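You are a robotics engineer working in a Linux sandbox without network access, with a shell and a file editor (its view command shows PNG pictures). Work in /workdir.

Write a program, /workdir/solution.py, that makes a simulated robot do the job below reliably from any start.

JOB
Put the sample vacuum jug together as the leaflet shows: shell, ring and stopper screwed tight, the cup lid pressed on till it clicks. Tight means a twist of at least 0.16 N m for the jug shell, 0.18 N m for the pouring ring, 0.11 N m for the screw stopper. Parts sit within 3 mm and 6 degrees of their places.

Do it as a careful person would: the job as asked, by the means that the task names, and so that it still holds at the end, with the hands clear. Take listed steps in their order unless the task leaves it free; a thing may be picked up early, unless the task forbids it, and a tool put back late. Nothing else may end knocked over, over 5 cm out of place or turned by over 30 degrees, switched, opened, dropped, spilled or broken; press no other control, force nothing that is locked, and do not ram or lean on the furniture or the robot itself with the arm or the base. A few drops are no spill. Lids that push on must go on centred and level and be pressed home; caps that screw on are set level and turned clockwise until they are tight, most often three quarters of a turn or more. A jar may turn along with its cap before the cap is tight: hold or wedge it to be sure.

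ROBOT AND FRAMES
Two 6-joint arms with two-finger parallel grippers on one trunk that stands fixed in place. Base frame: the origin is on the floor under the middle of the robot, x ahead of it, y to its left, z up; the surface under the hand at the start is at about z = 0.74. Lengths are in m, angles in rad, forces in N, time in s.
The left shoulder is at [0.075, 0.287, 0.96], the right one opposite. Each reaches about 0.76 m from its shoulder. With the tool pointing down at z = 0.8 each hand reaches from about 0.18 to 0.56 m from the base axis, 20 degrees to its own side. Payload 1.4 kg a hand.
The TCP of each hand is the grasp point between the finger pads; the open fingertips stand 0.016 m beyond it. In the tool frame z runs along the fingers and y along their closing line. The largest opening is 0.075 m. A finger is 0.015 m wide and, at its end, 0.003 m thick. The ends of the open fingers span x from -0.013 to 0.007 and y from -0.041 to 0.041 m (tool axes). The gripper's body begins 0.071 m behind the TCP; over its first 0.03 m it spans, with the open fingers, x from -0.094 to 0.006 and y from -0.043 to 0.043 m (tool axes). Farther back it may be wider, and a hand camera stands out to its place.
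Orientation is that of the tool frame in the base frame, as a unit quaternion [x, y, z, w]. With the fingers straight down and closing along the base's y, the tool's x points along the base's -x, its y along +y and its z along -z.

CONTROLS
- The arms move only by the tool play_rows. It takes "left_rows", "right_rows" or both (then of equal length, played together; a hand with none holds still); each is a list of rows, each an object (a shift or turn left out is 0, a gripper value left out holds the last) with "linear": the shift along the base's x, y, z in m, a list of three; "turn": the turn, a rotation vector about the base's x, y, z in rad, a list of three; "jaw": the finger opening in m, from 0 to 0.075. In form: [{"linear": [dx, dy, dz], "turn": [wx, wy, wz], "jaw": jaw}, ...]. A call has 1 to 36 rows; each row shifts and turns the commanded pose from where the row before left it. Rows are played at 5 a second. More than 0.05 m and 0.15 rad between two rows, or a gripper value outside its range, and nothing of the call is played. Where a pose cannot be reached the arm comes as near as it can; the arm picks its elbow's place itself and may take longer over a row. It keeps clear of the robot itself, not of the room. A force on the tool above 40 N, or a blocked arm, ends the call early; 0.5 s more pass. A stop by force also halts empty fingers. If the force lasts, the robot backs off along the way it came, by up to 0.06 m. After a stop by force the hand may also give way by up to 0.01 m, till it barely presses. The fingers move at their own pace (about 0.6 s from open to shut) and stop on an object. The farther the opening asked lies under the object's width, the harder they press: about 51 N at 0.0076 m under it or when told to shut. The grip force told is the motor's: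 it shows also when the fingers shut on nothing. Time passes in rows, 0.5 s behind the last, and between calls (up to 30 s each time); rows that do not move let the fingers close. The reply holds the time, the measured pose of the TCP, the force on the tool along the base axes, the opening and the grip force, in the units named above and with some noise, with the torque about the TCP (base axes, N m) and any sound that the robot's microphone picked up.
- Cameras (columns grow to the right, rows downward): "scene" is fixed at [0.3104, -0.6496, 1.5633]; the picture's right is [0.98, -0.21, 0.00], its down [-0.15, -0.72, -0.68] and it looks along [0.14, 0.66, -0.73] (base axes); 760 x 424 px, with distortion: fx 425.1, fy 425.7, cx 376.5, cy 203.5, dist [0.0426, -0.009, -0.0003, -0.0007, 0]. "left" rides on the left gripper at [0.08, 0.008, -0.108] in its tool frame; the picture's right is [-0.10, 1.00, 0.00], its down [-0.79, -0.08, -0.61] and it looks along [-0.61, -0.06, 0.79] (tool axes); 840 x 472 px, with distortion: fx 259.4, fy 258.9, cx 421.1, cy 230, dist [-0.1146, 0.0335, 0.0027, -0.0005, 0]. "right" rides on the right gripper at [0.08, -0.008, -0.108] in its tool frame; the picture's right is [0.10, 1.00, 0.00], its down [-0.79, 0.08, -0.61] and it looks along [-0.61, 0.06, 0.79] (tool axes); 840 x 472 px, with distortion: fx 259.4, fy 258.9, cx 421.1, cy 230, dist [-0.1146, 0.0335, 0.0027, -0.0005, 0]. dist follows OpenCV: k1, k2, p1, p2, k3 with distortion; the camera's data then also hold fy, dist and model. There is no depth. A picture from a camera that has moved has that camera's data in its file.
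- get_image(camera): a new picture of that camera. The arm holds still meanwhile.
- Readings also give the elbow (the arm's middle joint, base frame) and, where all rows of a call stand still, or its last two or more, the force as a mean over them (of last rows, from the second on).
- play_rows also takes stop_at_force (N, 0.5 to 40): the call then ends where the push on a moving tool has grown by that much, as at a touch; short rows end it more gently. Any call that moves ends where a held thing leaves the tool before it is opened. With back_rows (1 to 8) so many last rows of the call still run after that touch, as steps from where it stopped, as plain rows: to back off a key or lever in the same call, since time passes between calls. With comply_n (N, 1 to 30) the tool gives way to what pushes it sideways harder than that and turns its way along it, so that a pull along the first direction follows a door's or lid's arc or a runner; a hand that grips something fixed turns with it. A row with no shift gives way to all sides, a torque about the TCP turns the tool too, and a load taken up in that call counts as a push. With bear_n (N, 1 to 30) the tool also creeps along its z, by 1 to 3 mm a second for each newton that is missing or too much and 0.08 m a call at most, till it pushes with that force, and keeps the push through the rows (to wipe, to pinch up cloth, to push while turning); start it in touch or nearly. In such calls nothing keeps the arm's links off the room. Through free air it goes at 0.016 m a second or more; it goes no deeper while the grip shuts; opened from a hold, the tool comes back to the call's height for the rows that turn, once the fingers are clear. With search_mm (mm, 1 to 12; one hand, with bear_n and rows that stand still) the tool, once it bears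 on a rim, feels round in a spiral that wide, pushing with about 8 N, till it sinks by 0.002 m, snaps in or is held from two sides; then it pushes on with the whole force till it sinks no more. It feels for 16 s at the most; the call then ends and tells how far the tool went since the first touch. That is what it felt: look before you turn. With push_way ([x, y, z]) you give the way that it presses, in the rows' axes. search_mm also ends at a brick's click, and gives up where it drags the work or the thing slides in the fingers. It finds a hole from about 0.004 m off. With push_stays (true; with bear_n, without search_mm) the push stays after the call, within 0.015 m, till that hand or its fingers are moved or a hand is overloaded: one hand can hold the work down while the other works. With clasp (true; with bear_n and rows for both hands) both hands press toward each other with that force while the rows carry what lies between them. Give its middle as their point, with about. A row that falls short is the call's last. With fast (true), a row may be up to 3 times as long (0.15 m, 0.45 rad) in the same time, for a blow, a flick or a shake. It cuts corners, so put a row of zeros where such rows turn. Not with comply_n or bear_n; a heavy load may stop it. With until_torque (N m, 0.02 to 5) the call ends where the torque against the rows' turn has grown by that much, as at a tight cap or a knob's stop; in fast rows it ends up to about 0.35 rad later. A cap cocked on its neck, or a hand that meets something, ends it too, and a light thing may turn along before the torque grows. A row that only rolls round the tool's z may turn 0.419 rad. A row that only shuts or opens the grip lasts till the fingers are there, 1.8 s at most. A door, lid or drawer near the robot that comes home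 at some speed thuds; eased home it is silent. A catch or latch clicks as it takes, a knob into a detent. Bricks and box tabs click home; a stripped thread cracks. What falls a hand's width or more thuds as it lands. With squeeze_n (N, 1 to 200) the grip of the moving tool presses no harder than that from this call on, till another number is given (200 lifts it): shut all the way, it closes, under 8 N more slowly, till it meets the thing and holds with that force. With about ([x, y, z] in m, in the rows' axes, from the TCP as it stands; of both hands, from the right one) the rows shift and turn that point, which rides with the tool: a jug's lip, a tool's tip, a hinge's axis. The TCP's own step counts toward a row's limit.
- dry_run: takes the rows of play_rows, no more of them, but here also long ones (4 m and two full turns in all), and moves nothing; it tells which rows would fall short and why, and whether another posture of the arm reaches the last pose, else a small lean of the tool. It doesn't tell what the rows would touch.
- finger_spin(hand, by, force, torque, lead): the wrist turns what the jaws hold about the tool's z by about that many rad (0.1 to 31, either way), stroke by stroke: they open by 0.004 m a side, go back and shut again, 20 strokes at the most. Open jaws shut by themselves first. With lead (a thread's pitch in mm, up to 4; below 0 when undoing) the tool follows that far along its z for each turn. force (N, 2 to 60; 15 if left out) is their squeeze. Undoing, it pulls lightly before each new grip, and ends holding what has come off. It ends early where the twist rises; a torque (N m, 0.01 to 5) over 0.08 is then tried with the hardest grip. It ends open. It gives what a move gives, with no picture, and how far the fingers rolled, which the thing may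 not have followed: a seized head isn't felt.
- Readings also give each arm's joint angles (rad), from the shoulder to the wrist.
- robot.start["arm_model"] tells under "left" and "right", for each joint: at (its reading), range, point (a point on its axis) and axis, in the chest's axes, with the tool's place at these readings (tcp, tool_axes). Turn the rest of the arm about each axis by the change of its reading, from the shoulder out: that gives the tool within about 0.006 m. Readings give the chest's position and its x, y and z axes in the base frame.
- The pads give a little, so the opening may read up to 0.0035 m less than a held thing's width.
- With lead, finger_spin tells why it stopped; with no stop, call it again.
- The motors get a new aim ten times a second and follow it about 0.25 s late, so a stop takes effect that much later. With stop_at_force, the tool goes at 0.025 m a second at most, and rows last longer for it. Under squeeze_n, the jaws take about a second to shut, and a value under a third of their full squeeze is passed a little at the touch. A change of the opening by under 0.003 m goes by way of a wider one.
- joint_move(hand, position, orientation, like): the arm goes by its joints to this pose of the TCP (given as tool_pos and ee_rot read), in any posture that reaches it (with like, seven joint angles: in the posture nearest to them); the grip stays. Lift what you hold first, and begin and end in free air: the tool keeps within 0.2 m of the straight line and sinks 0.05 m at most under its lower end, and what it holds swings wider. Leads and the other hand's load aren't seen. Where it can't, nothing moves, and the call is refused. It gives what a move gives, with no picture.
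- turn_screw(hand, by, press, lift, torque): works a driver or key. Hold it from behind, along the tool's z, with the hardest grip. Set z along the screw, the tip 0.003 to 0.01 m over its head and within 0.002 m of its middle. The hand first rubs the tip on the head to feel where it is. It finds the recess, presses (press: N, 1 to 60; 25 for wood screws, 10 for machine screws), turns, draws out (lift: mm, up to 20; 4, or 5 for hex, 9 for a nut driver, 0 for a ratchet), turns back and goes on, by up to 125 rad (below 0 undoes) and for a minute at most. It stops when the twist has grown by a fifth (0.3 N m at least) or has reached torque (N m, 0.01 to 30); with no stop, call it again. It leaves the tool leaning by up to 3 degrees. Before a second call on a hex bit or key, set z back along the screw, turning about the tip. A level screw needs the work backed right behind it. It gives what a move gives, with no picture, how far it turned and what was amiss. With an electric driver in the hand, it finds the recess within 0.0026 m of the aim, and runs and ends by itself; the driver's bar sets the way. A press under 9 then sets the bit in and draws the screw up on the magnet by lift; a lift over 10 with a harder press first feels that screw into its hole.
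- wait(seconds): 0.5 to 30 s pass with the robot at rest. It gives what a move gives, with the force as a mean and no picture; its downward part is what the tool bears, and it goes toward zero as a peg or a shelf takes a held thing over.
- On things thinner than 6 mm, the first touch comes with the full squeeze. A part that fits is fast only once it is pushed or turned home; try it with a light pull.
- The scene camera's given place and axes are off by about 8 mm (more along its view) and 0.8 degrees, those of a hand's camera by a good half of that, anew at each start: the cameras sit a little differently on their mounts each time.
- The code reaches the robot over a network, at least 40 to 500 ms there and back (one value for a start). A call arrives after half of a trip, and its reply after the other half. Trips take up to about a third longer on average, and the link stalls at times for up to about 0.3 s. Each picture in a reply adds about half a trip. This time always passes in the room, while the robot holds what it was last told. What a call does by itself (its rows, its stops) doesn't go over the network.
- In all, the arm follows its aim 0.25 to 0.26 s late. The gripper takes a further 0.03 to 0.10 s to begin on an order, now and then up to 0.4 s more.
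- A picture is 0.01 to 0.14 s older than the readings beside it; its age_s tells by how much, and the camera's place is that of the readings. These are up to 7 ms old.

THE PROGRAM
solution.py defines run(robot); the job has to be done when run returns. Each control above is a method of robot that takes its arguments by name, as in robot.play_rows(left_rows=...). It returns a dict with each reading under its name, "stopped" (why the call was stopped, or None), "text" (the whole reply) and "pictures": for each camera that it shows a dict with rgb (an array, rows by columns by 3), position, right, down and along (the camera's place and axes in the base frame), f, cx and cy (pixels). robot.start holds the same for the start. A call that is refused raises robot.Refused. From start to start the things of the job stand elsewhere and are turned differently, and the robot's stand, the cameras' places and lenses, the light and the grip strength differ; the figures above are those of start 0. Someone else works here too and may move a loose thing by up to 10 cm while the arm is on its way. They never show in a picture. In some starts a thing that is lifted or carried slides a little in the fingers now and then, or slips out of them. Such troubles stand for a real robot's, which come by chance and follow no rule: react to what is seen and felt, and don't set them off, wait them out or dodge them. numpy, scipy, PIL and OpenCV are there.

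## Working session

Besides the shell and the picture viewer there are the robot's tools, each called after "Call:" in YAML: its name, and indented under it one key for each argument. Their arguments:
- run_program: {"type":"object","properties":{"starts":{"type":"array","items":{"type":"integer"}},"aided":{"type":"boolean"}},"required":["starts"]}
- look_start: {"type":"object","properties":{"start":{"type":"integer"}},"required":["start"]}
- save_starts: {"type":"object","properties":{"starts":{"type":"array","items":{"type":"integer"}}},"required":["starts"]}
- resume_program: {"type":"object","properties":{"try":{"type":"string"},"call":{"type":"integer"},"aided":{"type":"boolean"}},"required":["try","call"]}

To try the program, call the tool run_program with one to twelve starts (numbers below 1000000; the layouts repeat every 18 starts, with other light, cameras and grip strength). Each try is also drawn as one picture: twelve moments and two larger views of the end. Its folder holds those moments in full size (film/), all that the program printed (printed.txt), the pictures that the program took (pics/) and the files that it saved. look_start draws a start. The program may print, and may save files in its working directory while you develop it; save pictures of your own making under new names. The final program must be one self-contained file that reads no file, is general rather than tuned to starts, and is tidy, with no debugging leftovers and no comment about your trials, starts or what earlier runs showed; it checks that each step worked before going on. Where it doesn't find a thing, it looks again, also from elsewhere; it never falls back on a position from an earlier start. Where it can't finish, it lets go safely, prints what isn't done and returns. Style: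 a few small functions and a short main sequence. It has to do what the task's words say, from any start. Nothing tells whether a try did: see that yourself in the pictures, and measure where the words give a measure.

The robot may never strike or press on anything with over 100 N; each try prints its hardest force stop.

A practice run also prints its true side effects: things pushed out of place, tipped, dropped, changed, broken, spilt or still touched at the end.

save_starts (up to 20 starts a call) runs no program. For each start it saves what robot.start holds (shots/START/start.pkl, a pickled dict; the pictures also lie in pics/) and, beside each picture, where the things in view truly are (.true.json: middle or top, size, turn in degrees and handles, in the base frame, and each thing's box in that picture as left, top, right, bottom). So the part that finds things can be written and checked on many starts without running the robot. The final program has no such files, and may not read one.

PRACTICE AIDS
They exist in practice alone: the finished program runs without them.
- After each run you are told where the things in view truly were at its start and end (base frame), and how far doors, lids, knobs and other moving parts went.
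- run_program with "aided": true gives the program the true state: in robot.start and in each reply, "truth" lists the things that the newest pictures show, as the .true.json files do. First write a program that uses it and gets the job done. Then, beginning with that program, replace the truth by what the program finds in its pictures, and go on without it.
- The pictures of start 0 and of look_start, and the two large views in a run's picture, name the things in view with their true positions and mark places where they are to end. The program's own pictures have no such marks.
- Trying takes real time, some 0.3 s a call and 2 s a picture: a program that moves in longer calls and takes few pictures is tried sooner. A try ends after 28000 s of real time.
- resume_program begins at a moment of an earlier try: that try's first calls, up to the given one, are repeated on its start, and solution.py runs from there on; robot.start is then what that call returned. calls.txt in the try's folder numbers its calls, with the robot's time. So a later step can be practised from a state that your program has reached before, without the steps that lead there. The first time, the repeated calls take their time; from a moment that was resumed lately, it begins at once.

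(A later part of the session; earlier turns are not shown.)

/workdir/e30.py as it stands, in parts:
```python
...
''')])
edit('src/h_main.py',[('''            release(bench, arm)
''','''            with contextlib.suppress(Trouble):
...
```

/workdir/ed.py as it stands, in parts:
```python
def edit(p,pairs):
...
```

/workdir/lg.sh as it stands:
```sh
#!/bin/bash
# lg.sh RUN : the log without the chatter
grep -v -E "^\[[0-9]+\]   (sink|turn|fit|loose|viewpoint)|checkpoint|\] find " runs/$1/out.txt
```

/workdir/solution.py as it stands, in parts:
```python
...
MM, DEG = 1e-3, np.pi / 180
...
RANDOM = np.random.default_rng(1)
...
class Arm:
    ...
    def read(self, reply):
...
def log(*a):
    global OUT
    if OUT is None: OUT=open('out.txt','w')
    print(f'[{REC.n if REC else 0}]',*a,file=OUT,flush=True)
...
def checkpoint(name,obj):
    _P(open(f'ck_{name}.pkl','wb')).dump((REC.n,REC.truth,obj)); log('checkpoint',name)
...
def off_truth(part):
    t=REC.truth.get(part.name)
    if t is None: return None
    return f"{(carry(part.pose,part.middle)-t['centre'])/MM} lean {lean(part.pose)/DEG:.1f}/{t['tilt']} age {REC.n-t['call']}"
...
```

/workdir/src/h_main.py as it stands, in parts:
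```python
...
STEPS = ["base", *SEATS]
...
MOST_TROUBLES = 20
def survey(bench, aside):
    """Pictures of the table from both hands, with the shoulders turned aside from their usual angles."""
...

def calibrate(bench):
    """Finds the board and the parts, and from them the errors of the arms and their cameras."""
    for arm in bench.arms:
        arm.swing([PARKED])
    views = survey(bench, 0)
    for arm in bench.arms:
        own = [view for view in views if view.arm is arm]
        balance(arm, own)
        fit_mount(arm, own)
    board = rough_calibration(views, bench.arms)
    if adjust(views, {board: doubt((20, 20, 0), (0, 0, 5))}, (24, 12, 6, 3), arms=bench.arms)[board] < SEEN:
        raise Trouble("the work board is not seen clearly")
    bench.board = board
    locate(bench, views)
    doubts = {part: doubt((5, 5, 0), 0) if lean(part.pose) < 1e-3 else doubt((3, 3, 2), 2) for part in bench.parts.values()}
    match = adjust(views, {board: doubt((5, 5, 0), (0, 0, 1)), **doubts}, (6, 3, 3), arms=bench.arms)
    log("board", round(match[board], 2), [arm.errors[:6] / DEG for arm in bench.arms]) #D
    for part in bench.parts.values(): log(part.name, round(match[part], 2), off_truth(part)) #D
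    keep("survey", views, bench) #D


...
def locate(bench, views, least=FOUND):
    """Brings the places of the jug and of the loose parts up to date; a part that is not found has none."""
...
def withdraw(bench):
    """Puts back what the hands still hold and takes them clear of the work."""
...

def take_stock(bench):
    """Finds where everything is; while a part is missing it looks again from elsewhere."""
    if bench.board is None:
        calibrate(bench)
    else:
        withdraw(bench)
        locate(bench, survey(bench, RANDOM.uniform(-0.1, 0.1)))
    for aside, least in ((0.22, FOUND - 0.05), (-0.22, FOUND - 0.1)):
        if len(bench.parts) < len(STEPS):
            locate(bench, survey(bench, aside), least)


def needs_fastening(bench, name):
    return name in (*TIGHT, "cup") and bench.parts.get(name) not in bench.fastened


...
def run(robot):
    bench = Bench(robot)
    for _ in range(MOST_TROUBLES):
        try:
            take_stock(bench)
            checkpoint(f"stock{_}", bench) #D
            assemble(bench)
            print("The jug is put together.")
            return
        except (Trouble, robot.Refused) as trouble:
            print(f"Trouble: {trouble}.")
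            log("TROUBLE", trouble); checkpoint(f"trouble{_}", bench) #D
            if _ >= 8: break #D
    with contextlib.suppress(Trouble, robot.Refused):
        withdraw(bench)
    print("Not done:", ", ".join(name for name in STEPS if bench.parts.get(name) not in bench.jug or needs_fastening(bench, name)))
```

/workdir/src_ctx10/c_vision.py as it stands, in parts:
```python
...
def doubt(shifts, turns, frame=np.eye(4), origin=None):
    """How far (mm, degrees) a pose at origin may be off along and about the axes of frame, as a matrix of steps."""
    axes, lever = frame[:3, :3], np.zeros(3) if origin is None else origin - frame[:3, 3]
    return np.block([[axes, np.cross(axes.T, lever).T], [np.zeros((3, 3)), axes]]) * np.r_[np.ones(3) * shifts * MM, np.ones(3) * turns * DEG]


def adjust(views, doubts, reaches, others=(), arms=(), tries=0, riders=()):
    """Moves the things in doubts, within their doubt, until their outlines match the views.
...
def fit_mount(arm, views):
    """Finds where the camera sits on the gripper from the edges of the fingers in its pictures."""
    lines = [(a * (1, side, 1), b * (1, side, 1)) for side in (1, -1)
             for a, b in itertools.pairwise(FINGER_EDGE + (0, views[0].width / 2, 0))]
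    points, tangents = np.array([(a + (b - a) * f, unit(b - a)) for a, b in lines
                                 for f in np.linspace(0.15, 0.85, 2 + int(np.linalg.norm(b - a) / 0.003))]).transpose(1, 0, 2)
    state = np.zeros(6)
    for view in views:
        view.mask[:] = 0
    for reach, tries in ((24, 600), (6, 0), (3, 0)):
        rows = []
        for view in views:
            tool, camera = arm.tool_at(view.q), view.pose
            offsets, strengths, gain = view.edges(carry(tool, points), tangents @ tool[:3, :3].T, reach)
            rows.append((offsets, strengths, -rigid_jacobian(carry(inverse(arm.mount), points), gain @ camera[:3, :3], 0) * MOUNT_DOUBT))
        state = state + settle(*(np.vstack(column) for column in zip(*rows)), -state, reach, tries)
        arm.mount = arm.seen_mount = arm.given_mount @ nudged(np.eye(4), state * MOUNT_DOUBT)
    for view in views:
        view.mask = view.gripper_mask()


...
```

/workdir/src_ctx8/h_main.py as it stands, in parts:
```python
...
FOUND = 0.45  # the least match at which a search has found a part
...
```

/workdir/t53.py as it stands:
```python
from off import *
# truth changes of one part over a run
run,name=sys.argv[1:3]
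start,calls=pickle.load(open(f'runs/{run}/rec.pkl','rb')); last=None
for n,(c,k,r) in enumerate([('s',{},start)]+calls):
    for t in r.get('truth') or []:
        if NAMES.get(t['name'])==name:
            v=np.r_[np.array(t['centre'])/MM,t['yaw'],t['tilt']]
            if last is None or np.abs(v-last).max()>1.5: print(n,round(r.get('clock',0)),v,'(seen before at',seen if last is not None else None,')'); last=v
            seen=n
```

Call:
run_program:
  starts: [114,115,116,117,118,119,120,121,122,123,124,127]
  aided: true

```text
start 114: the program ran to its end; ended at 1363 s after 891 calls; force stops 0; side effects: none; picture: runs/023_start114/film.png
truly, at the start (base frame, m): rubber cushion middle [0.403, -0.054, 0.755], turned -19.0 degrees; silvered glass liner middle [0.266, 0.266, 0.779], turned -91.0 degrees; neck seal middle [0.39, -0.138, 0.754], turned -125.0 degrees; jug handle middle [0.603, -0.419, 0.763], turned 117.0 degrees; jug shell middle [0.534, 0.328, 0.833], turned 20.0 degrees; pouring ring middle [0.318, -0.246, 0.755], turned -160.0 degrees; screw stopper middle [0.473, -0.341, 0.772], turned 83.0 degrees; cup lid middle [0.452, -0.243, 0.766], turned 135.0 degrees; jug base middle [0.505, -0.08, 0.76], turned -90.0 degrees; grey work board middle [0.555, -0.08, 0.8], turned -90.0 degrees; tea towel middle [0.323, -0.597, 0.78], its own corners [[0.295, -0.564, 0.745], [0.418, -0.642, 0.745], [0.387, -0.558, 0.745], [0.222, -0.571, 0.745]], 17% lying open
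truly, at the end (base frame, m): jug handle middle [0.254, -0.025, 0.851], turned -111.0 degrees; jug shell middle [0.264, 0.002, 0.834], turned -26.0 degrees; pouring ring middle [0.264, 0.002, 0.917], turned 134.0 degrees; cup lid middle [0.264, 0.002, 0.939], turned -166.0 degrees; tea towel middle [0.323, -0.597, 0.78], its own corners [[0.295, -0.564, 0.745], [0.418, -0.642, 0.745], [0.387, -0.558, 0.745], [0.222, -0.571, 0.745]], 17% lying open; blue towel tub middle [0.34, -0.615, 0.767], turned -90.0 degrees
Trouble: the handle is not where it was.
Trouble: the ring is not where it was.
The jug is put together.

start 115: the program ran to its end; ended at 1253 s after 828 calls; force stops 0; side effects: none; picture: runs/023_start115/film.png
truly, at the start (base frame, m): rubber cushion middle [0.503, 0.443, 0.755], turned 50.0 degrees; silvered glass liner middle [0.604, 0.383, 0.829], turned -171.0 degrees; neck seal middle [0.52, -0.104, 0.755], turned 11.0 degrees; jug handle middle [0.63, -0.086, 0.763], turned 77.0 degrees; jug shell middle [0.47, 0.638, 0.833], turned -143.0 degrees; pouring ring middle [0.356, 0.331, 0.755], turned 169.0 degrees; screw stopper middle [0.383, 0.196, 0.763], turned 46.0 degrees; cup lid middle [0.476, 0.07, 0.766], turned 170.0 degrees; tea towel middle [0.373, -0.247, 0.78], its own corners [[0.345, -0.214, 0.745], [0.468, -0.292, 0.745], [0.437, -0.208, 0.745], [0.272, -0.221, 0.745]], 17% lying open; blue towel tub middle [0.39, -0.265, 0.767], turned -90.0 degrees; jug base middle [0.555, 0.27, 0.76], turned -90.0 degrees; grey work board middle [0.605, 0.27, 0.8], turned -90.0 degrees
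truly, at the end (base frame, m): jug handle middle [0.287, -0.024, 0.851], turned -103.0 degrees; jug shell middle [0.293, 0.003, 0.834], turned 167.0 degrees; pouring ring middle [0.293, 0.003, 0.917], turned 43.0 degrees; cup lid middle [0.293, 0.003, 0.939], turned 139.0 degrees; tea towel middle [0.373, -0.247, 0.78], its own corners [[0.345, -0.214, 0.745], [0.468, -0.292, 0.745], [0.437, -0.208, 0.745], [0.272, -0.221, 0.745]], 17% lying open; blue towel tub middle [0.39, -0.265, 0.767], turned -90.0 degrees
Trouble: the handle is not where it was.
The jug is put together.

start 116: the program ran to its end; ended at 1532 s after 994 calls; force stops 0; side effects: none; picture: runs/023_start116/film.png
truly, at the start (base frame, m): rubber cushion middle [0.379, -0.031, 0.746], turned 137.0 degrees; silvered glass liner middle [0.524, 0.19, 0.829], turned 54.0 degrees; neck seal middle [0.496, -0.17, 0.755], turned -70.0 degrees; jug handle middle [0.706, -0.205, 0.773], turned -63.0 degrees; jug shell middle [0.468, 0.473, 0.829], turned -25.0 degrees; pouring ring middle [0.574, -0.342, 0.764], turned -37.0 degrees; screw stopper middle [0.386, -0.143, 0.763], turned -163.0 degrees; cup lid middle [0.339, -0.302, 0.757], turned 149.0 degrees; tea towel middle [0.373, -0.497, 0.78], its own corners [[0.345, -0.464, 0.745], [0.468, -0.542, 0.745], [0.437, -0.458, 0.745], [0.272, -0.471, 0.745]], 17% lying open; blue towel tub middle [0.39, -0.515, 0.767], turned -90.0 degrees; jug base middle [0.555, 0.02, 0.76], turned -90.0 degrees; grey work board middle [0.605, 0.02, 0.8], turned -90.0 degrees
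truly, at the end (base frame, m): jug handle middle [0.232, 0.017, 0.851], turned 178.0 degrees; jug shell middle [0.26, 0.017, 0.834], turned -19.0 degrees; pouring ring middle [0.26, 0.017, 0.917], turned -28.0 degrees; cup lid middle [0.26, 0.017, 0.939], turned -148.0 degrees; tea towel middle [0.373, -0.497, 0.78], its own corners [[0.345, -0.464, 0.745], [0.468, -0.542, 0.745], [0.437, -0.458, 0.745], [0.272, -0.471, 0.745]], 17% lying open; blue towel tub middle [0.39, -0.515, 0.767], turned -90.0 degrees
Trouble: the left arm was stopped: stopped in row 1 (left hand): the held thing left the tool; the commanded pose is now the measured one.
Trouble: the left arm was stopped: stopped in row 14 (left hand): the held thing left the tool; the commanded pose is now the measured one.
Trouble: the ring is not where it was.
The jug is put together.

start 117: the program ran to its end; ended at 1470 s after 851 calls; force stops 0; side effects: none; picture: runs/023_start117/film.png
truly, at the start (base frame, m): rubber cushion middle [0.527, 0.304, 0.755], turned 31.0 degrees; silvered glass liner middle [0.323, 0.346, 0.82], turned 126.0 degrees; neck seal middle [0.316, 0.079, 0.746], turned -134.0 degrees; jug handle middle [0.567, -0.197, 0.763], turned 67.0 degrees; jug shell middle [0.581, 0.585, 0.833], turned 158.0 degrees; pouring ring middle [0.518, 0.02, 0.764], turned -95.0 degrees; screw stopper middle [0.388, 0.223, 0.763], turned -175.0 degrees; cup lid middle [0.446, -0.177, 0.766], turned 151.0 degrees; tea towel middle [0.373, -0.347, 0.78], its own corners [[0.345, -0.314, 0.745], [0.468, -0.392, 0.745], [0.437, -0.308, 0.745], [0.272, -0.321, 0.745]], 17% lying open; blue towel tub middle [0.39, -0.365, 0.767], turned -90.0 degrees; jug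 base middle [0.555, 0.17, 0.76], turned -90.0 degrees; grey work board middle [0.605, 0.17, 0.8], turned -90.0 degrees
truly, at the end (base frame, m): jug handle middle [0.274, -0.075, 0.851], turned -105.0 degrees; jug shell middle [0.281, -0.048, 0.834], turned 138.0 degrees; pouring ring middle [0.281, -0.048, 0.917], turned 149.0 degrees; screw stopper middle [0.281, -0.048, 0.925], turned 82.0 degrees; cup lid middle [0.281, -0.048, 0.939], turned -180.0 degrees; tea towel middle [0.373, -0.347, 0.78], its own corners [[0.345, -0.314, 0.745], [0.468, -0.392, 0.745], [0.437, -0.308, 0.745], [0.272, -0.321, 0.745]], 17% lying open; blue towel tub middle [0.39, -0.365, 0.767], turned -90.0 degrees
Trouble: the handle is not where it was.
The jug is put together.

start 118: the program ran to its end; ended at 1582 s after 943 calls; force stops 0; side effects: none; picture: runs/023_start118/film.png
truly, at the start (base frame, m): rubber cushion middle [0.257, 0.192, 0.746], turned 140.0 degrees; silvered glass liner middle [0.457, 0.23, 0.829], turned 175.0 degrees; neck seal middle [0.575, 0.053, 0.755], turned 23.0 degrees; jug handle middle [0.532, -0.416, 0.763], turned -17.0 degrees; jug shell middle [0.397, 0.376, 0.829], turned 57.0 degrees; pouring ring middle [0.374, -0.144, 0.76], turned -35.0 degrees; screw stopper middle [0.645, -0.196, 0.772], turned 159.0 degrees; cup lid middle [0.283, -0.355, 0.757], turned -178.0 degrees; tea towel middle [0.323, -0.597, 0.78], its own corners [[0.295, -0.564, 0.745], [0.418, -0.642, 0.745], [0.387, -0.558, 0.745], [0.222, -0.571, 0.745]], 17% lying open; blue towel tub middle [0.34, -0.615, 0.767], turned -90.0 degrees; jug base middle [0.505, -0.08, 0.76], turned -90.0 degrees; grey work board middle [0.555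, -0.08, 0.8], turned -90.0 degrees
truly, at the end (base frame, m): silvered glass liner middle [0.248, -0.043, 0.832], turned 27.0 degrees; jug handle middle [0.269, -0.027, 0.851], turned 34.0 degrees; jug shell middle [0.246, -0.043, 0.834], turned 58.0 degrees; pouring ring middle [0.246, -0.043, 0.917], turned -109.0 degrees; cup lid middle [0.246, -0.043, 0.939], turned -72.0 degrees; tea towel middle [0.323, -0.597, 0.78], its own corners [[0.295, -0.564, 0.745], [0.418, -0.642, 0.745], [0.387, -0.558, 0.745], [0.222, -0.571, 0.745]], 17% lying open; blue towel tub middle [0.34, -0.615, 0.767], turned -90.0 degrees
Trouble: the seal is not where it was.
The jug is put together.

start 119: the program ran to its end; ended at 1157 s after 816 calls; force stops 0; side effects: none; picture: runs/023_start119/film.png
truly, at the start (base frame, m): rubber cushion middle [0.387, 0.434, 0.746], turned 7.0 degrees; silvered glass liner middle [0.589, 0.466, 0.829], turned -69.0 degrees; neck seal middle [0.485, 0.085, 0.755], turned -127.0 degrees; jug handle middle [0.387, 0.187, 0.792], turned 142.0 degrees; jug shell middle [0.566, 0.613, 0.833], turned -26.0 degrees; pouring ring middle [0.635, 0.169, 0.764], turned 73.0 degrees; screw stopper middle [0.321, 0.207, 0.763], turned 84.0 degrees; cup lid middle [0.537, -0.143, 0.766], turned 92.0 degrees; tea towel middle [0.373, -0.247, 0.78], its own corners [[0.345, -0.214, 0.745], [0.468, -0.292, 0.745], [0.437, -0.208, 0.745], [0.272, -0.221, 0.745]], 17% lying open; blue towel tub middle [0.39, -0.265, 0.767], turned -90.0 degrees; jug base middle [0.555, 0.27, 0.76], turned -90.0 degrees; grey work board middle [0.605, 0.27, 0.8], turned -90.0 degrees
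truly, at the end (base frame, m): jug handle middle [0.307, -0.028, 0.851], turned -62.0 degrees; jug shell middle [0.294, -0.003, 0.834], turned -48.0 degrees; pouring ring middle [0.294, -0.003, 0.917], turned -8.0 degrees; screw stopper middle [0.294, -0.003, 0.925], turned 4.0 degrees; cup lid middle [0.294, -0.003, 0.939], turned 63.0 degrees; tea towel middle [0.373, -0.247, 0.78], its own corners [[0.345, -0.214, 0.745], [0.468, -0.292, 0.745], [0.437, -0.208, 0.745], [0.272, -0.221, 0.745]], 17% lying open; blue towel tub middle [0.39, -0.265, 0.767], turned -90.0 degrees
The jug is put together.

start 120: the program ran to its end; ended at 1512 s after 894 calls; force stops 0; side effects: none; picture: runs/023_start120/film.png
truly, at the start (base frame, m): rubber cushion middle [0.37, 0.209, 0.751], turned 59.0 degrees; silvered glass liner middle [0.49, 0.599, 0.779], turned 2.0 degrees; neck seal middle [0.403, -0.027, 0.755], turned -89.0 degrees; jug handle middle [0.635, -0.157, 0.771], turned 72.0 degrees; jug shell middle [0.58, 0.285, 0.833], turned -13.0 degrees; pouring ring middle [0.425, -0.253, 0.764], turned -62.0 degrees; screw stopper middle [0.455, -0.384, 0.772], turned -45.0 degrees; cup lid middle [0.565, -0.312, 0.766], turned -76.0 degrees; jug base middle [0.505, 0.02, 0.76], turned -90.0 degrees; grey work board middle [0.555, 0.02, 0.8], turned -90.0 degrees; tea towel middle [0.323, -0.497, 0.78], its own corners [[0.295, -0.464, 0.745], [0.418, -0.542, 0.745], [0.387, -0.458, 0.745], [0.222, -0.471, 0.745]], 17% lying open; blue towel tub middle [0.34, -0.515, 0.767], turned -90.0 degrees
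truly, at the end (base frame, m): jug handle middle [0.291, -0.021, 0.851], turned -58.0 degrees; jug shell middle [0.276, 0.003, 0.834], turned 1.0 degrees; pouring ring middle [0.276, 0.003, 0.917], turned -90.0 degrees; cup lid middle [0.276, 0.003, 0.939], turned -17.0 degrees; tea towel middle [0.323, -0.497, 0.78], its own corners [[0.295, -0.464, 0.745], [0.418, -0.542, 0.745], [0.387, -0.458, 0.745], [0.222, -0.471, 0.745]], 17% lying open; blue towel tub middle [0.34, -0.515, 0.767], turned -90.0 degrees
Trouble: the shell is not where it was.
The jug is put together.

start 121: the program ran to its end; ended at 1350 s after 929 calls; force stops 0; side effects: none; picture: runs/023_start121/film.png
truly, at the start (base frame, m): rubber cushion middle [0.547, 0.216, 0.755], turned 34.0 degrees; silvered glass liner middle [0.567, 0.085, 0.829], turned 121.0 degrees; neck seal middle [0.326, -0.103, 0.746], turned 101.0 degrees; jug handle middle [0.663, -0.211, 0.763], turned -126.0 degrees; jug shell middle [0.414, 0.343, 0.831], turned 57.0 degrees; pouring ring middle [0.581, -0.428, 0.764], turned 78.0 degrees; screw stopper middle [0.465, -0.381, 0.772], turned 163.0 degrees; cup lid middle [0.279, -0.184, 0.757], turned -93.0 degrees; jug base middle [0.505, -0.08, 0.76], turned -90.0 degrees; grey work board middle [0.555, -0.08, 0.8], turned -90.0 degrees
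truly, at the end (base frame, m): jug handle middle [0.239, -0.003, 0.851], turned 150.0 degrees; jug shell middle [0.262, -0.017, 0.834], turned 44.0 degrees; pouring ring middle [0.262, -0.017, 0.917], turned 66.0 degrees; screw stopper middle [0.262, -0.017, 0.925], turned -168.0 degrees; cup lid middle [0.262, -0.017, 0.939], turned -108.0 degrees; tea towel middle [0.323, -0.597, 0.78], its own corners [[0.295, -0.564, 0.745], [0.418, -0.642, 0.745], [0.387, -0.558, 0.745], [0.222, -0.571, 0.745]], 17% lying open; blue towel tub middle [0.34, -0.615, 0.767], turned -90.0 degrees
Trouble: the left arm was stopped: stopped in row 1 (left hand): the held thing left the tool; the commanded pose is now the measured one.
The jug is put together.

start 122: the program ran to its end; ended at 1343 s after 913 calls; force stops 0; side effects: none; picture: runs/023_start122/film.png
truly, at the start (base frame, m): rubber cushion middle [0.455, 0.077, 0.755], turned 8.0 degrees; silvered glass liner middle [0.551, 0.123, 0.829], turned 180.0 degrees; neck seal middle [0.34, -0.036, 0.746], turned 37.0 degrees; jug handle middle [0.435, -0.355, 0.763], turned 59.0 degrees; jug shell middle [0.531, 0.336, 0.833], turned 124.0 degrees; pouring ring middle [0.642, -0.222, 0.764], turned -69.0 degrees; screw stopper middle [0.579, -0.373, 0.772], turned 83.0 degrees; cup lid middle [0.239, -0.264, 0.757], turned -109.0 degrees; jug base middle [0.505, -0.03, 0.76], turned -90.0 degrees; grey work board middle [0.555, -0.03, 0.8], turned -90.0 degrees
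truly, at the end (base frame, m): jug handle middle [0.25, 0.053, 0.851], turned 157.0 degrees; jug shell middle [0.275, 0.042, 0.834], turned 97.0 degrees; pouring ring middle [0.275, 0.042, 0.917], turned -125.0 degrees; cup lid middle [0.275, 0.042, 0.939], turned -125.0 degrees; tea towel middle [0.323, -0.547, 0.78], its own corners [[0.295, -0.514, 0.745], [0.418, -0.592, 0.745], [0.387, -0.508, 0.745], [0.222, -0.521, 0.745]], 17% lying open; blue towel tub middle [0.34, -0.565, 0.767], turned -90.0 degrees
Trouble: the left arm was stopped: stopped in row 5 (left hand): the held thing left the tool; the commanded pose is now the measured one.
The jug is put together.

start 123: the program ran to its end; ended at 1197 s after 847 calls; force stops 0; side effects: none; picture: runs/023_start123/film.png
truly, at the start (base frame, m): rubber cushion middle [0.298, -0.021, 0.746], turned -8.0 degrees; silvered glass liner middle [0.585, 0.041, 0.829], turned -131.0 degrees; neck seal middle [0.465, 0.03, 0.755], turned 38.0 degrees; jug handle middle [0.526, -0.421, 0.763], turned 24.0 degrees; jug shell middle [0.543, 0.259, 0.833], turned -160.0 degrees; pouring ring middle [0.33, -0.37, 0.755], turned -35.0 degrees; screw stopper middle [0.29, -0.126, 0.763], turned 54.0 degrees; cup lid middle [0.382, -0.46, 0.763], turned -91.0 degrees; jug base middle [0.505, -0.08, 0.76], turned -90.0 degrees; grey work board middle [0.555, -0.08, 0.8], turned -90.0 degrees
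truly, at the end (base frame, m): jug handle middle [0.252, 0.101, 0.851], turned -178.0 degrees; jug shell middle [0.28, 0.103, 0.834], turned -157.0 degrees; pouring ring middle [0.28, 0.103, 0.917], turned -44.0 degrees; cup lid middle [0.28, 0.103, 0.939], turned 43.0 degrees; tea towel middle [0.323, -0.597, 0.78], its own corners [[0.295, -0.564, 0.745], [0.418, -0.642, 0.745], [0.387, -0.558, 0.745], [0.222, -0.571, 0.745]], 17% lying open; blue towel tub middle [0.34, -0.615, 0.767], turned -90.0 degrees
Trouble: the shell is not where it was.
The jug is put together.

start 124: the program ran to its end; ended at 1312 s after 864 calls; force stops 0; side effects: none; picture: runs/023_start124/film.png
truly, at the start (base frame, m): rubber cushion middle [0.318, 0.355, 0.746], turned -119.0 degrees; silvered glass liner middle [0.242, 0.248, 0.779], turned -91.0 degrees; neck seal middle [0.509, -0.19, 0.755], turned 81.0 degrees; jug handle middle [0.58, -0.028, 0.763], turned -155.0 degrees; jug shell middle [0.555, 0.414, 0.833], turned -152.0 degrees; pouring ring middle [0.411, -0.104, 0.764], turned -146.0 degrees; screw stopper middle [0.429, -0.201, 0.772], turned -94.0 degrees; cup lid middle [0.635, 0.072, 0.766], turned 129.0 degrees; tea towel middle [0.323, -0.297, 0.78], its own corners [[0.295, -0.264, 0.745], [0.418, -0.342, 0.745], [0.387, -0.258, 0.745], [0.222, -0.271, 0.745]], 17% lying open; blue towel tub middle [0.34, -0.315, 0.767], turned -90.0 degrees; jug base middle [0.505, 0.22, 0.76], turned -90.0 degrees; grey work board middle [0.555, 0.22, 0.8], turned -90.0 degrees
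truly, at the end (base frame, m): jug handle middle [0.293, -0.033, 0.851], turned -67.0 degrees; jug shell middle [0.282, -0.007, 0.834], turned -119.0 degrees; pouring ring middle [0.282, -0.007, 0.917], turned -169.0 degrees; cup lid middle [0.282, -0.007, 0.939], turned 143.0 degrees; tea towel middle [0.323, -0.297, 0.78], its own corners [[0.295, -0.264, 0.745], [0.418, -0.342, 0.745], [0.387, -0.258, 0.745], [0.222, -0.271, 0.745]], 17% lying open; blue towel tub middle [0.34, -0.315, 0.767], turned -90.0 degrees
Trouble: the handle is not where it was.
The jug is put together.

start 127: the program ran to its end; ended at 1552 s after 1051 calls; force stops 0; side effects: none; picture: runs/023_start127/film.png
truly, at the start (base frame, m): rubber cushion middle [0.338, 0.317, 0.746], turned 167.0 degrees; silvered glass liner middle [0.635, 0.185, 0.829], turned 109.0 degrees; neck seal middle [0.367, 0.044, 0.746], turned 88.0 degrees; jug handle middle [0.729, 0.047, 0.765], turned -110.0 degrees; jug shell middle [0.545, 0.43, 0.833], turned 42.0 degrees; pouring ring middle [0.356, -0.125, 0.755], turned -143.0 degrees; screw stopper middle [0.384, -0.22, 0.763], turned 167.0 degrees; cup lid middle [0.401, -0.305, 0.757], turned -13.0 degrees; jug base middle [0.555, 0.02, 0.76], turned -90.0 degrees; grey work board middle [0.605, 0.02, 0.8], turned -90.0 degrees
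truly, at the end (base frame, m): jug handle middle [0.242, -0.006, 0.851], turned 151.0 degrees; jug shell middle [0.265, -0.019, 0.834], turned 60.0 degrees; pouring ring middle [0.265, -0.019, 0.917], turned 160.0 degrees; cup lid middle [0.265, -0.019, 0.939], turned 45.0 degrees; tea towel middle [0.373, -0.497, 0.78], its own corners [[0.345, -0.464, 0.745], [0.468, -0.542, 0.745], [0.437, -0.458, 0.745], [0.272, -0.471, 0.745]], 17% lying open; blue towel tub middle [0.39, -0.515, 0.767], turned -90.0 degrees
Trouble: the left arm was stopped: stopped in row 1 (left hand): the held thing left the tool; the commanded pose is now the measured one.
Trouble: the left arm was stopped: stopped in row 1 (left hand): the held thing left the tool; the commanded pose is now the measured one.
Trouble: the handle has not stayed where it was put.
Trouble: the right arm was stopped: stopped in row 8 (right hand): the held thing left the tool; the commanded pose is now the measured one.
The jug is put together.
```

```bash
cd /workdir; for r in runs/023_start*; do echo "== ${r#runs/} $(grep -h TIGHT $r/out.txt | awk '{printf "%s %s/%s  ",$3,$4,$5}') $(grep -c HEARD $r/out.txt) heard; other goal: $(grep -c 'other goal' $r/out.txt); ways: $(grep 'ways back' $r/out.txt | grep -vc '\[6\. ')"; ./lg.sh ${r#runs/} | grep -B1 TROUBLE | grep -v "^--\|STOP" | cut -c1-175; done; grep -h " rests " runs/023_*/out.txt | awk '{print $3,$4}' | sort | uniq -c
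```

```text
== 023_start114 shell 0.354/28  ring 0.293/28  stopper 0.209/22   1 heard; other goal: 0; ways: 1
[382] pick handle right width 0.012199999999999999 tilt 26 match 0.0 moved [-3.672 -0.321 -0.217  0.041 -0.152 -0.44 ] off truth [22.47  16.062 -8.929] lean 44.5/90 age 0
[382] TROUBLE the handle is not where it was
[483] pick ring right width 0.059000000000000004 tilt 7 match 0.01 moved [ 2.048  5.786  0.448 -0.009 -0.008  0.   ] off truth [  0.737 -68.459   0.448] lean 0.0/0 age 0
[483] TROUBLE the ring is not where it was
== 023_start115 shell 0.32/28  ring 0.326/28  stopper 0.258/22   1 heard; other goal: 0; ways: 0
[352] pick handle right width 0.012199999999999999 tilt 47 match 0.0 moved [-2.055  3.19   1.205 -0.355  0.059 -3.69 ] off truth [32.301 -3.383 -7.803] lean 43.3/90 age 0
[352] TROUBLE the handle is not where it was
== 023_start116 shell 0.301/28  ring 0.295/22  stopper 0.233/22   1 heard; other goal: 1; ways: 2
[121] TROUBLE the left arm was stopped: stopped in row 1 (left hand): the held thing left the tool; the commanded pose is now the measured one
[475] TROUBLE the left arm was stopped: stopped in row 14 (left hand): the held thing left the tool; the commanded pose is now the measured one
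[570] pick ring right width 0.059000000000000004 tilt 16 match 0.04 moved [ 1.117 -1.483  0.081  0.047  0.023  0.   ] off truth [ 12.402 -55.377   0.081] lean 0.1/1 age 0
[570] TROUBLE the ring is not where it was
== 023_start117 shell 0.329/28  ring 0.362/28  stopper 0.309/22   1 heard; other goal: 0; ways: 0
[356] pick handle right width 0.012199999999999999 tilt 24 match 0.01 moved [-1.677 -4.726 -0.564  0.044 -0.614 -3.028] off truth [-27.186   8.133  -8.737] lean 44.1/90 age 0
[356] TROUBLE the handle is not where it was
== 023_start118 shell 0.233/28  ring 0.263/28  stopper 0.294/22   1 heard; other goal: 0; ways: 0
[162] pick seal left width 0.045 tilt 29 match 0.12 moved [-3.19   7.657 -1.203  0.338  0.227  0.   ] off truth [-34.851  18.878  -1.303] lean 0.4/0 age 0
[162] TROUBLE the seal is not where it was
== 023_start119 shell 0.272/22  ring 0.228/28  stopper 0.252/22   1 heard; other goal: 0; ways: 0
== 023_start120 shell 0.309/28  ring 0.272/22  stopper 0.202/22   1 heard; other goal: 0; ways: 0
[232] pick shell left width 0.051500000000000004 tilt 25 match 0.07 moved [11.639  0.957  2.792 -0.531 -0.077  0.   ] off truth [-21.437  52.561   2.891] lean 0.5/0 age 0
[232] TROUBLE the shell is not where it was
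== 023_start121 shell 0.259/28  ring 0.279/22  stopper 0.285/22   1 heard; other goal: 1; ways: 0
[180] TROUBLE the left arm was stopped: stopped in row 1 (left hand): the held thing left the tool; the commanded pose is now the measured one
== 023_start122 shell 0.303/28  ring 0.322/28  stopper 0.312/22   1 heard; other goal: 1; ways: 0
[143] TROUBLE the left arm was stopped: stopped in row 5 (left hand): the held thing left the tool; the commanded pose is now the measured one
== 023_start123 shell 0.254/22  ring 0.347/22  stopper 0.216/22   1 heard; other goal: 1; ways: 0
[230] pick shell left width 0.051500000000000004 tilt 22 match 0.03 moved [ 4.902 -0.545  0.863 -0.123  0.558 -0.   ] off truth [-41.577  63.515   0.956] lean 0.6/0 age 0
[230] TROUBLE the shell is not where it was
== 023_start124 shell 0.294/28  ring 0.263/16  stopper 0.26/22   1 heard; other goal: 0; ways: 0
[386] pick handle right width 0.012199999999999999 tilt 37 match 0.03 moved [ 2.084 -1.359  1.431  1.118  0.05   2.815] off truth [-13.475  24.192  -7.533] lean 44.4/90 age 0
[386] TROUBLE the handle is not where it was
== 023_start127 shell 0.242/22  ring 0.286/28  stopper 0.242/22   1 heard; other goal: 2; ways: 0
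[136] TROUBLE the left arm was stopped: stopped in row 1 (left hand): the held thing left the tool; the commanded pose is now the measured one
[321] TROUBLE the left arm was stopped: stopped in row 1 (left hand): the held thing left the tool; the commanded pose is now the measured one
[530] set down handle 0.0 [-35.663 -21.222 -10.932] lean 91.2/90 age 0
[530] TROUBLE the handle has not stayed where it was put
[958] TROUBLE the right arm was stopped: stopped in row 8 (right hand): the held thing left the tool; the commanded pose is now the measured one
     12 cup 0
     13 cushion 0
      4 cushion 1
      2 cushion 2
      1 cushion 3
      1 cushion 4
     12 handle 0
      2 handle 1
     12 liner 0
     12 ring 0
     12 seal 0
     12 shell 0
     12 stopper 0
```

```bash
cd /workdir && for r in 115 124; do ./lg.sh 023_start$r | grep "handle" | cut -c1-180 | head -14; done; ./lg.sh 023_start127 | grep "handle" | cut -c1-180; grep -h -B3 -A3 "other goal" runs/023_*/out.txt | cut -c1-170 | head -60
```

```text
[32] handle 0.75 [ 0.489 -0.731 -0.719] lean 43.6/44 age 0
[350] plan handle 2000 4 1.97
[352] pick handle right width 0.012199999999999999 tilt 47 match 0.0 moved [-2.055  3.19   1.205 -0.355  0.059 -3.69 ] off truth [32.301 -3.383 -7.803] lean 43.3/90 age 0
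[352] TROUBLE the handle is not where it was
[385] plan handle 2000 4 3.64
[385] plan handle 6000 1 2.89
[387] pick handle right width 0.012199999999999999 tilt 23 match 0.63 moved [ 0.855  0.281 -0.707 -0.173  0.333  0.303] off truth [ 1.201 -0.265 -0.11 ] lean 89.6/90 age 0
[405]  measure handle 0.71 [ 1.694 -0.078 -0.15  -0.115 -0.908  0.274] off truth [ 1.672 -0.542 -0.627] lean 88.0/88 age 0
[405] route 3 handle [np.float64(0.95), np.float64(0.94), np.float64(0.96)]
[408]  measure handle 0.88 [ 0.041 -0.903 -1.064 -0.346 -0.506  0.314] off truth [-0.297  1.152 -1.781] lean 0.8/1 age 0
[408]  aligned handle est [ 4.019  0.908 57.702] true [ 28. -13.] (mid est [ 28.984 -12.023]) ages 0,0 off truth [-0.378  1.15  -1.866] lean 0.8/1 age 0
[411]  measure handle 0.83 [-0.515  0.435  0.344  0.131  0.069 -0.027] off truth [-1.798  1.635 -1.924] lean 0.3/1 age 0
[411]  aligned handle est [-0.245 -0.428 42.072] true [ 24. -14.] (mid est [ 24.462 -13.108]) ages 0,0 off truth [-1.801  1.608 -1.864] lean 0.4/1 age 0
[438]  rests handle 0 -1.0654973010632007
[32] handle 0.71 [-0.566 -0.551 -0.598] lean 44.8/44 age 0
[384] plan handle 2000 32 6.08
[384] plan handle 6000 45 6.08
[384] plan handle 30000 174 6.08
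[384] plan handle 2000 31 3.48
[384] plan handle 6000 78 3.34
[384] plan handle 30000 174 3.34
[386] pick handle right width 0.012199999999999999 tilt 37 match 0.03 moved [ 2.084 -1.359  1.431  1.118  0.05   2.815] off truth [-13.475  24.192  -7.533] lean 44.4/90 age 0
[386] TROUBLE the handle is not where it was
[419] plan handle 2000 41 11.23
[419] plan handle 6000 78 11.23
[419] plan handle 30000 60 4.87
[419] plan handle 2000 33 4.87
[419] plan handle 6000 78 4.87
[32] handle 0.68 [-1.85   0.394  0.778] lean 90.1/90 age 0
[497] plan handle 2000 0 inf
[497] plan handle 6000 0 inf
[497] plan handle 30000 0 inf
[497] plan handle 2000 0 inf
[497] plan handle 6000 3 7.5
[497] plan handle 30000 6 7.37
[499] pick handle left width 0.012199999999999999 tilt 49 match 0.63 moved [ 0.643 -0.3   -0.526  0.231 -0.236  0.342] off truth [-0.062 -0.146 -0.429] lean 89.8/90 age 0
[511]  measure handle 0.44 [-12.489  18.941 -22.428   5.581  16.164  12.833] off truth [-4.957  1.213  3.896] lean 108.3/81 age 0
[511] other goal handle
[511] route 3 handle [np.float64(0.84), np.float64(0.83), np.float64(0.82)]
[513]  measure handle 0.19 [-21.026 -18.956 -49.048  -5.153 -20.071  14.066] off truth [-22.825 -26.329 -21.67 ] lean 98.5/60 age 0
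[530] set down handle 0.0 [-35.663 -21.222 -10.932] lean 91.2/90 age 0
[530] TROUBLE the handle has not stayed where it was put
[563] plan handle 2000 33 3.89
[563] plan handle 6000 24 2.8
[565] pick handle left width 0.012199999999999999 tilt 27 match 0.63 moved [ 0.351 -1.847  0.421  0.008  0.354 -0.042] off truth [-1.044 -2.911  0.316] lean 90.1/90 age 0
[575]  measure handle 0.7 [-0.407 -2.123  0.358  0.024  0.966  0.255] off truth [-1.229 -2.438  0.634] lean 91.3/91 age 0
[575] route 3 handle [np.float64(0.91), np.float64(0.89), np.float64(0.96)]
[578]  measure handle 0.66 [-1.645 -0.01  -0.11  -0.122  0.281  0.259] off truth [-1.522  0.875 -0.52 ] lean 0.9/1 age 0
[578]  aligned handle est [-0.67  -0.907 53.492] true [-17. -22.] (mid est [-16.817 -23.349]) ages 0,0 off truth [-1.56   0.832 -0.585] lean 0.8/1 age 0
[581]  measure handle 0.64 [ 0.128  0.054 -0.236 -0.074 -0.012  0.038] off truth [-0.142  1.633 -1.062] lean 0.1/0 age 0
[581]  aligned handle est [-0.744 -0.27  39.205] true [-17. -22.] (mid est [-16.513 -23.017]) ages 0,0 off truth [-0.116  1.659 -1.101] lean 0.2/0 age 0
[611]  rests handle 0 -0.9553579210811458
[616] inspect handle left 0.47 [-0.192 -0.126  0.634] [-1.826  0.688 -1.674] lean 2.9/4 age 0
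[629]  jug handle 1 [0.53 0.55] [-1.144 -0.915 -0.821]
[654]  jug handle 1 [0.56 0.58] [-2.094  0.402 -0.132]
[654]  jug handle 1 [0.55 0.59] [-2.092  0.301 -0.102]
[657]  jug handle 1 [0.6  0.72] [ 2.145 -0.299 -0.014]
[657]  jug handle 1 [0.59 0.72] [ 2.103 -0.319  0.023]
[662]  jug handle 1 [0.61 0.7 ] [-1.299 -0.243  0.044]
[662]  jug handle 1 [0.61 0.7 ] [-1.3   -0.347  0.075]
[691]  jug handle 1 [0.57 0.68] [-2.885 -1.621 -0.014]
[691]  jug handle 1 [0.57 0.68] [-2.926 -1.682  0.022]
[718]  jug handle 1 [0.55 0.7 ] [-1.686 -2.955 -0.038]
[718]  jug handle 1 [0.55 0.7 ] [-1.737 -3.006 -0.002]
[748]  jug handle 1 [0.51 0.66] [-3.977 -0.653  0.019]
[748]  jug handle 1 [0.51 0.66] [-4.01  -0.669  0.037]
[778]  jug handle 1 [0.52 0.67] [-0.148 -2.374  0.004]
[778]  jug handle 1 [0.53 0.66] [-0.185 -2.354  0.018]
[445]  closed 0.0109 [-0.5  0.4 -0.2]
[447]   loose [(0.22, 46), (0.3, 77), (0.62, 174)]
[447]  measure handle 0.62 [-24.882   2.733  -0.233  -0.313  -5.693  12.51 ] off truth [-1.041  0.771 -0.265] lean 86.9/87 age 0
[447] other goal handle
[447] route 3 handle [np.float64(0.86), np.float64(0.83), np.float64(0.83)]
[449]   loose [(0.72, 201), (0.73, 203), (0.72, 201)]
[449]  measure handle 0.72 [ 1.478 -0.    -1.367 -0.504  0.922 -0.582] off truth [-1.081  1.539  0.221] lean 92.6/93 age 0
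--
[177]  closed 0.0355 [ 0.7 -1.2  0.4]
[179]   loose [(0.18, 49), (0.19, 54)]
[179]  measure liner 0.18 [-4.241 -3.508  2.49  -0.9    0.861  0.063] off truth [ 2.242 -0.753 43.477] lean 1.9/0 age 0
[179] other goal liner
[179] route 1 liner [np.float64(0.94)]
[180] STOP ['clock: 289.8', 'left_tool_pos: [0.5644, 0.0902, 0.9413]'] [ 0.374  0.775  0.958  0.852  1.464 -0.155]
[180] TROUBLE the left arm was stopped: stopped in row 1 (left hand): the held thing left the tool; the commanded pose is now the measured one
--
[867]  closed 0.0525 [ 0.8 -0.8  1.7]
[869]   loose [(0.85, 102), (0.84, 101)]
[869]  measure cup 0.85 [ 0.9   -0.126 -1.21   0.046  2.605  0.003] off truth [0.023 0.689 0.794] lean 2.5/0 age 0
[869] other goal cup
[869] route 2 cup [np.float64(0.93), np.float64(1.01)]
[871]   loose [(0.74, 88), (0.75, 89), (0.75, 89)]
[871]  measure cup 0.74 [-0.167 -0.067 -0.291 -0.094  0.344 -0.   ] off truth [-1.483  0.761 -0.685] lean 0.1/2 age 0
--
[64]  closed 0.0568 [-0.3 -0.7 -1.2]
[66]   loose [(0.53, 150), (0.53, 150)]
[66]  measure cushion 0.53 [ 0.563  0.7    1.527 -1.272  0.308  0.012] off truth [0.492 0.218 1.507] lean 0.7/1 age 0
[66] other goal cushion
[66] route 1 cushion [np.float64(0.81)]
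[68]   loose [(0.26, 73), (0.29, 83), (0.3, 83)]
[68]  measure cushion 0.26 [-0.408 -0.323 -0.169  0.124 -0.174  0.   ] off truth [1.451 1.285 0.732] lean 0.5/1 age 0
--
[318]  closed 0.0512 [ 0.  -0.1  0.1]
[320]   loose [(0.13, 30), (0.22, 52)]
[320]  measure shell 0.22 [  1.624  -1.128 -11.685   0.493  -0.535  -0.018] off truth [-0.391 -3.135 33.539] lean 0.5/2 age 0
[320] other goal shell
[320] route 2 shell [np.float64(1.05), np.float64(1.12)]
[321] STOP ['clock: 437.1', 'left_tool_pos: [0.5364, 0.4282, 0.9623]'] [-0.26   0.564  1.207  0.856  1.606  0.096]
[321] TROUBLE the left arm was stopped: stopped in row 1 (left hand): the held thing left the tool; the commanded pose is now the measured one
--
[509]  closed 0.0136 [ 4.8 -2.6  0. ]
[511]   loose [(0.18, 53), (0.25, 74), (0.44, 146)]
[511]  measure handle 0.44 [-12.489  18.941 -22.428   5.581  16.164  12.833] off truth [-4.957  1.213  3.896] lean 108.3/81 age 0
[511] other goal handle
[511] route 3 handle [np.float64(0.84), np.float64(0.83), np.float64(0.82)]
[513]   loose [(0.06, 20), (0.07, 23), (0.12, 40), (0.19, 78)]
[513]  measure handle 0.19 [-21.026 -18.956 -49.048  -5.153 -20.071  14.066] off truth [-22.825 -26.329 -21.67 ] lean 98.5/60 age 0
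```

```bash
cd /workdir && for r in 114 115 117 124; do echo $r; python3 t53.py 023_start$r handle | head -5; done; sed -n 345,353p runs/023_start115/calls.txt
```

```text
114
0 0 [ 603. -419.  763.  117.   44.] (seen before at None )
41 94 [ 576. -435.  772.  144.   91.] (seen before at 40 )
420 673 [ 577. -435.  770.  146.   88.] (seen before at 419 )
425 677 [ 576. -435.  771.  145.   90.] (seen before at 424 )
433 684 [ 575. -427.  770.  153.   86.] (seen before at 432 )
115
0 0 [630. -86. 763.  77.  44.] (seen before at None )
61 128 [601. -81. 770. 107.  86.] (seen before at 60 )
62 129 [599. -81. 771. 105.  90.] (seen before at 61 )
404 651 [593. -86. 806. 106.  88.] (seen before at 403 )
406 668 [522. -25. 898. -21.  33.] (seen before at 405 )
117
0 0 [ 567. -197.  763.   67.   44.] (seen before at None )
41 104 [ 595. -211.  771.   39.   90.] (seen before at 40 )
395 715 [ 596. -210.  771.   37.   90.] (seen before at 394 )
399 720 [ 576. -201.  776.   15.   88.] (seen before at 398 )
400 722 [ 574. -203.  816.   15.   88.] (seen before at 399 )
124
0 0 [ 580.  -28.  763. -155.   44.] (seen before at None )
46 94 [ 596.  -57.  773. -129.   92.] (seen before at 45 )
47 0 [ 596.  -58.  773. -130.   94.] (seen before at 46 )
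48 99 [ 596.  -56.  771. -128.   90.] (seen before at 47 )
427 688 [ 597.  -57.  772. -128.   92.] (seen before at 426 )
345 532.9 s play_rows
346 534.0 s play_rows
347 536.5 s play_rows
348 537.6 s play_rows
349 537.7 s get_image
350 542.1 s play_rows
351 548.3 s play_rows
352 548.5 s get_image
353 550.4 s wait
```

```bash
cd /workdir && cat > e33.py <<'E'
from ed import edit
edit('src/c_vision.py',[('''    state = np.zeros(6)
    for view in views:
        view.mask[:] = 0''','''    state, arm.mount = np.zeros(6), arm.given_mount
    for view in views:
        view.mask[:] = 0''')])
edit('src/h_main.py',[
('def calibrate(bench):','def calibrate(bench, aside):'),
('    views = survey(bench, 0)\n','    views = survey(bench, aside)\n'),
('''    match = adjust(views, {board: doubt((5, 5, 0), (0, 0, 1)), **doubts}, (6, 3, 3), arms=bench.arms)
    log("board", round(match[board], 2), [arm.errors[:6] / DEG for arm in bench.arms]) #D
    for part in bench.parts.values(): log(part.name, round(match[part], 2), off_truth(part)) #D
''','''    adjust(views, {board: doubt((5, 5, 0), (0, 0, 1)), **doubts}, (6, 3, 3), arms=bench.arms)
    log("board", [arm.errors[:6] / DEG for arm in bench.arms]) #D
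    for part in bench.parts.values(): log(part.name, off_truth(part)) #D
'''),
(('def take_stock(bench):','def needs_fastening'),'''def take_stock(bench, aside):
    """Finds where everything is; while a part is missing it looks again from elsewhere."""
    if bench.board is None:
        calibrate(bench, aside)
    else:
        withdraw(bench)
        locate(bench, survey(bench, aside))
    for farther, least in ((0.22, FOUND - 0.05), (-0.22, FOUND - 0.1)):
        if len(bench.parts) < len(STEPS):
            locate(bench, survey(bench, farther), least)


'''),
('''    for _ in range(MOST_TROUBLES):
        try:
            take_stock(bench)
            checkpoint(f"stock{_}", bench) #D''','''    for attempt in range(MOST_TROUBLES):
        try:
            take_stock(bench, RANDOM.uniform(-0.1, 0.1) if attempt else 0)
            checkpoint(f"stock{attempt}", bench) #D'''),
('''checkpoint(f"trouble{_}", bench) #D
            if _ >= 8: break #D''','''checkpoint(f"trouble{attempt}", bench) #D
            if attempt >= 8: break #D'''),
])
E
python3 e33.py && cat > tidy.sh <<'E'
#!/bin/bash
# builds the final solution.py without the development lines
cd /workdir; cat src/[a-z]_*.py | grep -v '#D$' | python3 -c "import sys; print(sys.stdin.read().rstrip())" > solution.py; python3 -m py_compile solution.py
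E
chmod +x tidy.sh && ./tidy.sh && cat > lint.py <<'E'
import ast,builtins,collections,re
src=open('solution.py').read(); tree=ast.parse(src)
loads=collections.Counter(n.id for n in ast.walk(tree) if isinstance(n,ast.Name) and isinstance(n.ctx,ast.Load))
attrs=collections.Counter(n.attr for n in ast.walk(tree) if isinstance(n,ast.Attribute) and isinstance(n.ctx,ast.Load))
top=set()
for n in tree.body:
    if isinstance(n,(ast.FunctionDef,ast.ClassDef)): top.add(n.name)
    elif isinstance(n,ast.Assign): top|={m.id for t in n.targets for m in ast.walk(t) if isinstance(m,ast.Name)}
    elif isinstance(n,(ast.Import,ast.ImportFrom)): top|={a.asname or a.name for a in n.names}
print('unused top',[t for t in top if not loads[t]])
print('unused attrs',{n.attr for n in ast.walk(tree) if isinstance(n,ast.Attribute) and isinstance(n.ctx,ast.Store) and not attrs[n.attr]})
for c in tree.body:
    fs=[c] if isinstance(c,ast.FunctionDef) else [f for f in c.body if isinstance(f,ast.FunctionDef)] if isinstance(c,ast.ClassDef) else []
    for f in fs:
        if f is not c and not attrs[f.name] and not f.name.startswith('__'): print('unused method',f.name)
        st={n.id for n in ast.walk(f) if isinstance(n,ast.Name) and isinstance(n.ctx,ast.Store)}|{a.arg for n in ast.walk(f) if isinstance(n,ast.arguments) for a in n.args+([n.kwarg] if n.kwarg else [])}|{n.name for n in ast.walk(f) if isinstance(n,ast.FunctionDef) and n is not f}|{n.name for n in ast.walk(f) if isinstance(n,ast.ExceptHandler) and n.name}
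        ld={n.id for n in ast.walk(f) if isinstance(n,ast.Name) and isinstance(n.ctx,ast.Load)}
        if st-ld-{'_','self'}: print('unused local',f.name,st-ld-{'_','self'})
        if ld-st-top-set(dir(builtins)): print('UNDEFINED',f.name,ld-st-top-set(dir(builtins)))
        if st&top: print('shadows',f.name,st&top)
        if f.end_lineno-f.lineno>32: print('long',f.name,f.end_lineno-f.lineno)
print(len(src.split('\n')),'lines; longest',max(map(len,src.split('\n'))),sum(len(l)>140 for l in src.split('\n')))
print([l for l in src.split('\n') if re.search(r'\b(log|keep|checkpoint|truth|open|pickle)\(|#D',l)])
E
python3 lint.py; grep -n "#" solution.py | grep -v "# ------" | cut -c1-200
```

```text
unused top ['run']
unused attrs set()
shadows tool_pose {'place', 'roll'}
shadows distance {'apart'}
shadows distance {'apart'}
shadows pieces {'place'}
shadows hides {'place'}
shadows contours {'place'}
shadows __init__ {'place'}
shadows distance {'place'}
long adjust 40
unused local rough_calibration {'count'}
shadows rough_calibration {'apart', 'doubt'}
shadows bow_grip {'roll'}
shadows resting_poses {'attitudes'}
1843 lines; longest 151 12
[]
133:PLATFORM_X, PLATFORM_Z = 0.164, 0.864  # the upper front edge of the robot's platform
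134:FIXTURES = {"post": (-0.010, -0.190), "socket": (-0.125, -0.275)}  # on the board, from its middle
136:# Sections of the turned shapes: (radius, height) in mm, counter-clockwise.
151:REVERSIBLE = ("cushion", "ring", "stopper", "cup")  # short parts that can land on their side or their head
360:# One finger in the tool frame (mm, y from its pad outwards): its pointed end and its root.
589:# Doubt in an arm's joint zeros, its foot's place, its camera's place and axes relative to the fingers, and its foot's tilt.
654:# The arm as balls (x, y, z, radius), in the frames of its links.
666:STIFFNESS = np.array([80, 80, 80, 10, 10, 10])  # of the joints, N m / rad
794:# Joint angles, the same for either arm, that hold the hand well above everything on the table.
799:FOUND = 0.45  # the least match at which a search has found a part
961:# Where a part can be held: the width there, its middle's distance from the axis, and the heights for the fingertips (mm).
966:PAD = np.array([0, 0, 10 * MM])  # the middle of the fingertips in the tool frame
968:Grasp = collections.namedtuple("Grasp", "arm grip width")  # grip: the part's pose in the tool frame
1227:# For each part, in the leaflet's order: what it goes on and its foot's height over that one's foot; then how far above
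1228:# that seat it passes the rim that guides it, and how far at most it rests before it is screwed or pressed (mm).
1233:SEEN = 0.25  # the least match at which a thing counts as seen where it is expected
1234:Fit = collections.namedtuple("Fit", "match hits pose")  # the share and the number of outline points that lie on edges
1258:    if part.name == "handle" and fits[-1].match < 0.66:  # it can swing far on its thin bow
1583:TIGHT = {"shell": 0.16, "ring": 0.18, "stopper": 0.11}  # N m
1584:PRESSES = [10, 16, 22, 28]  # N
```

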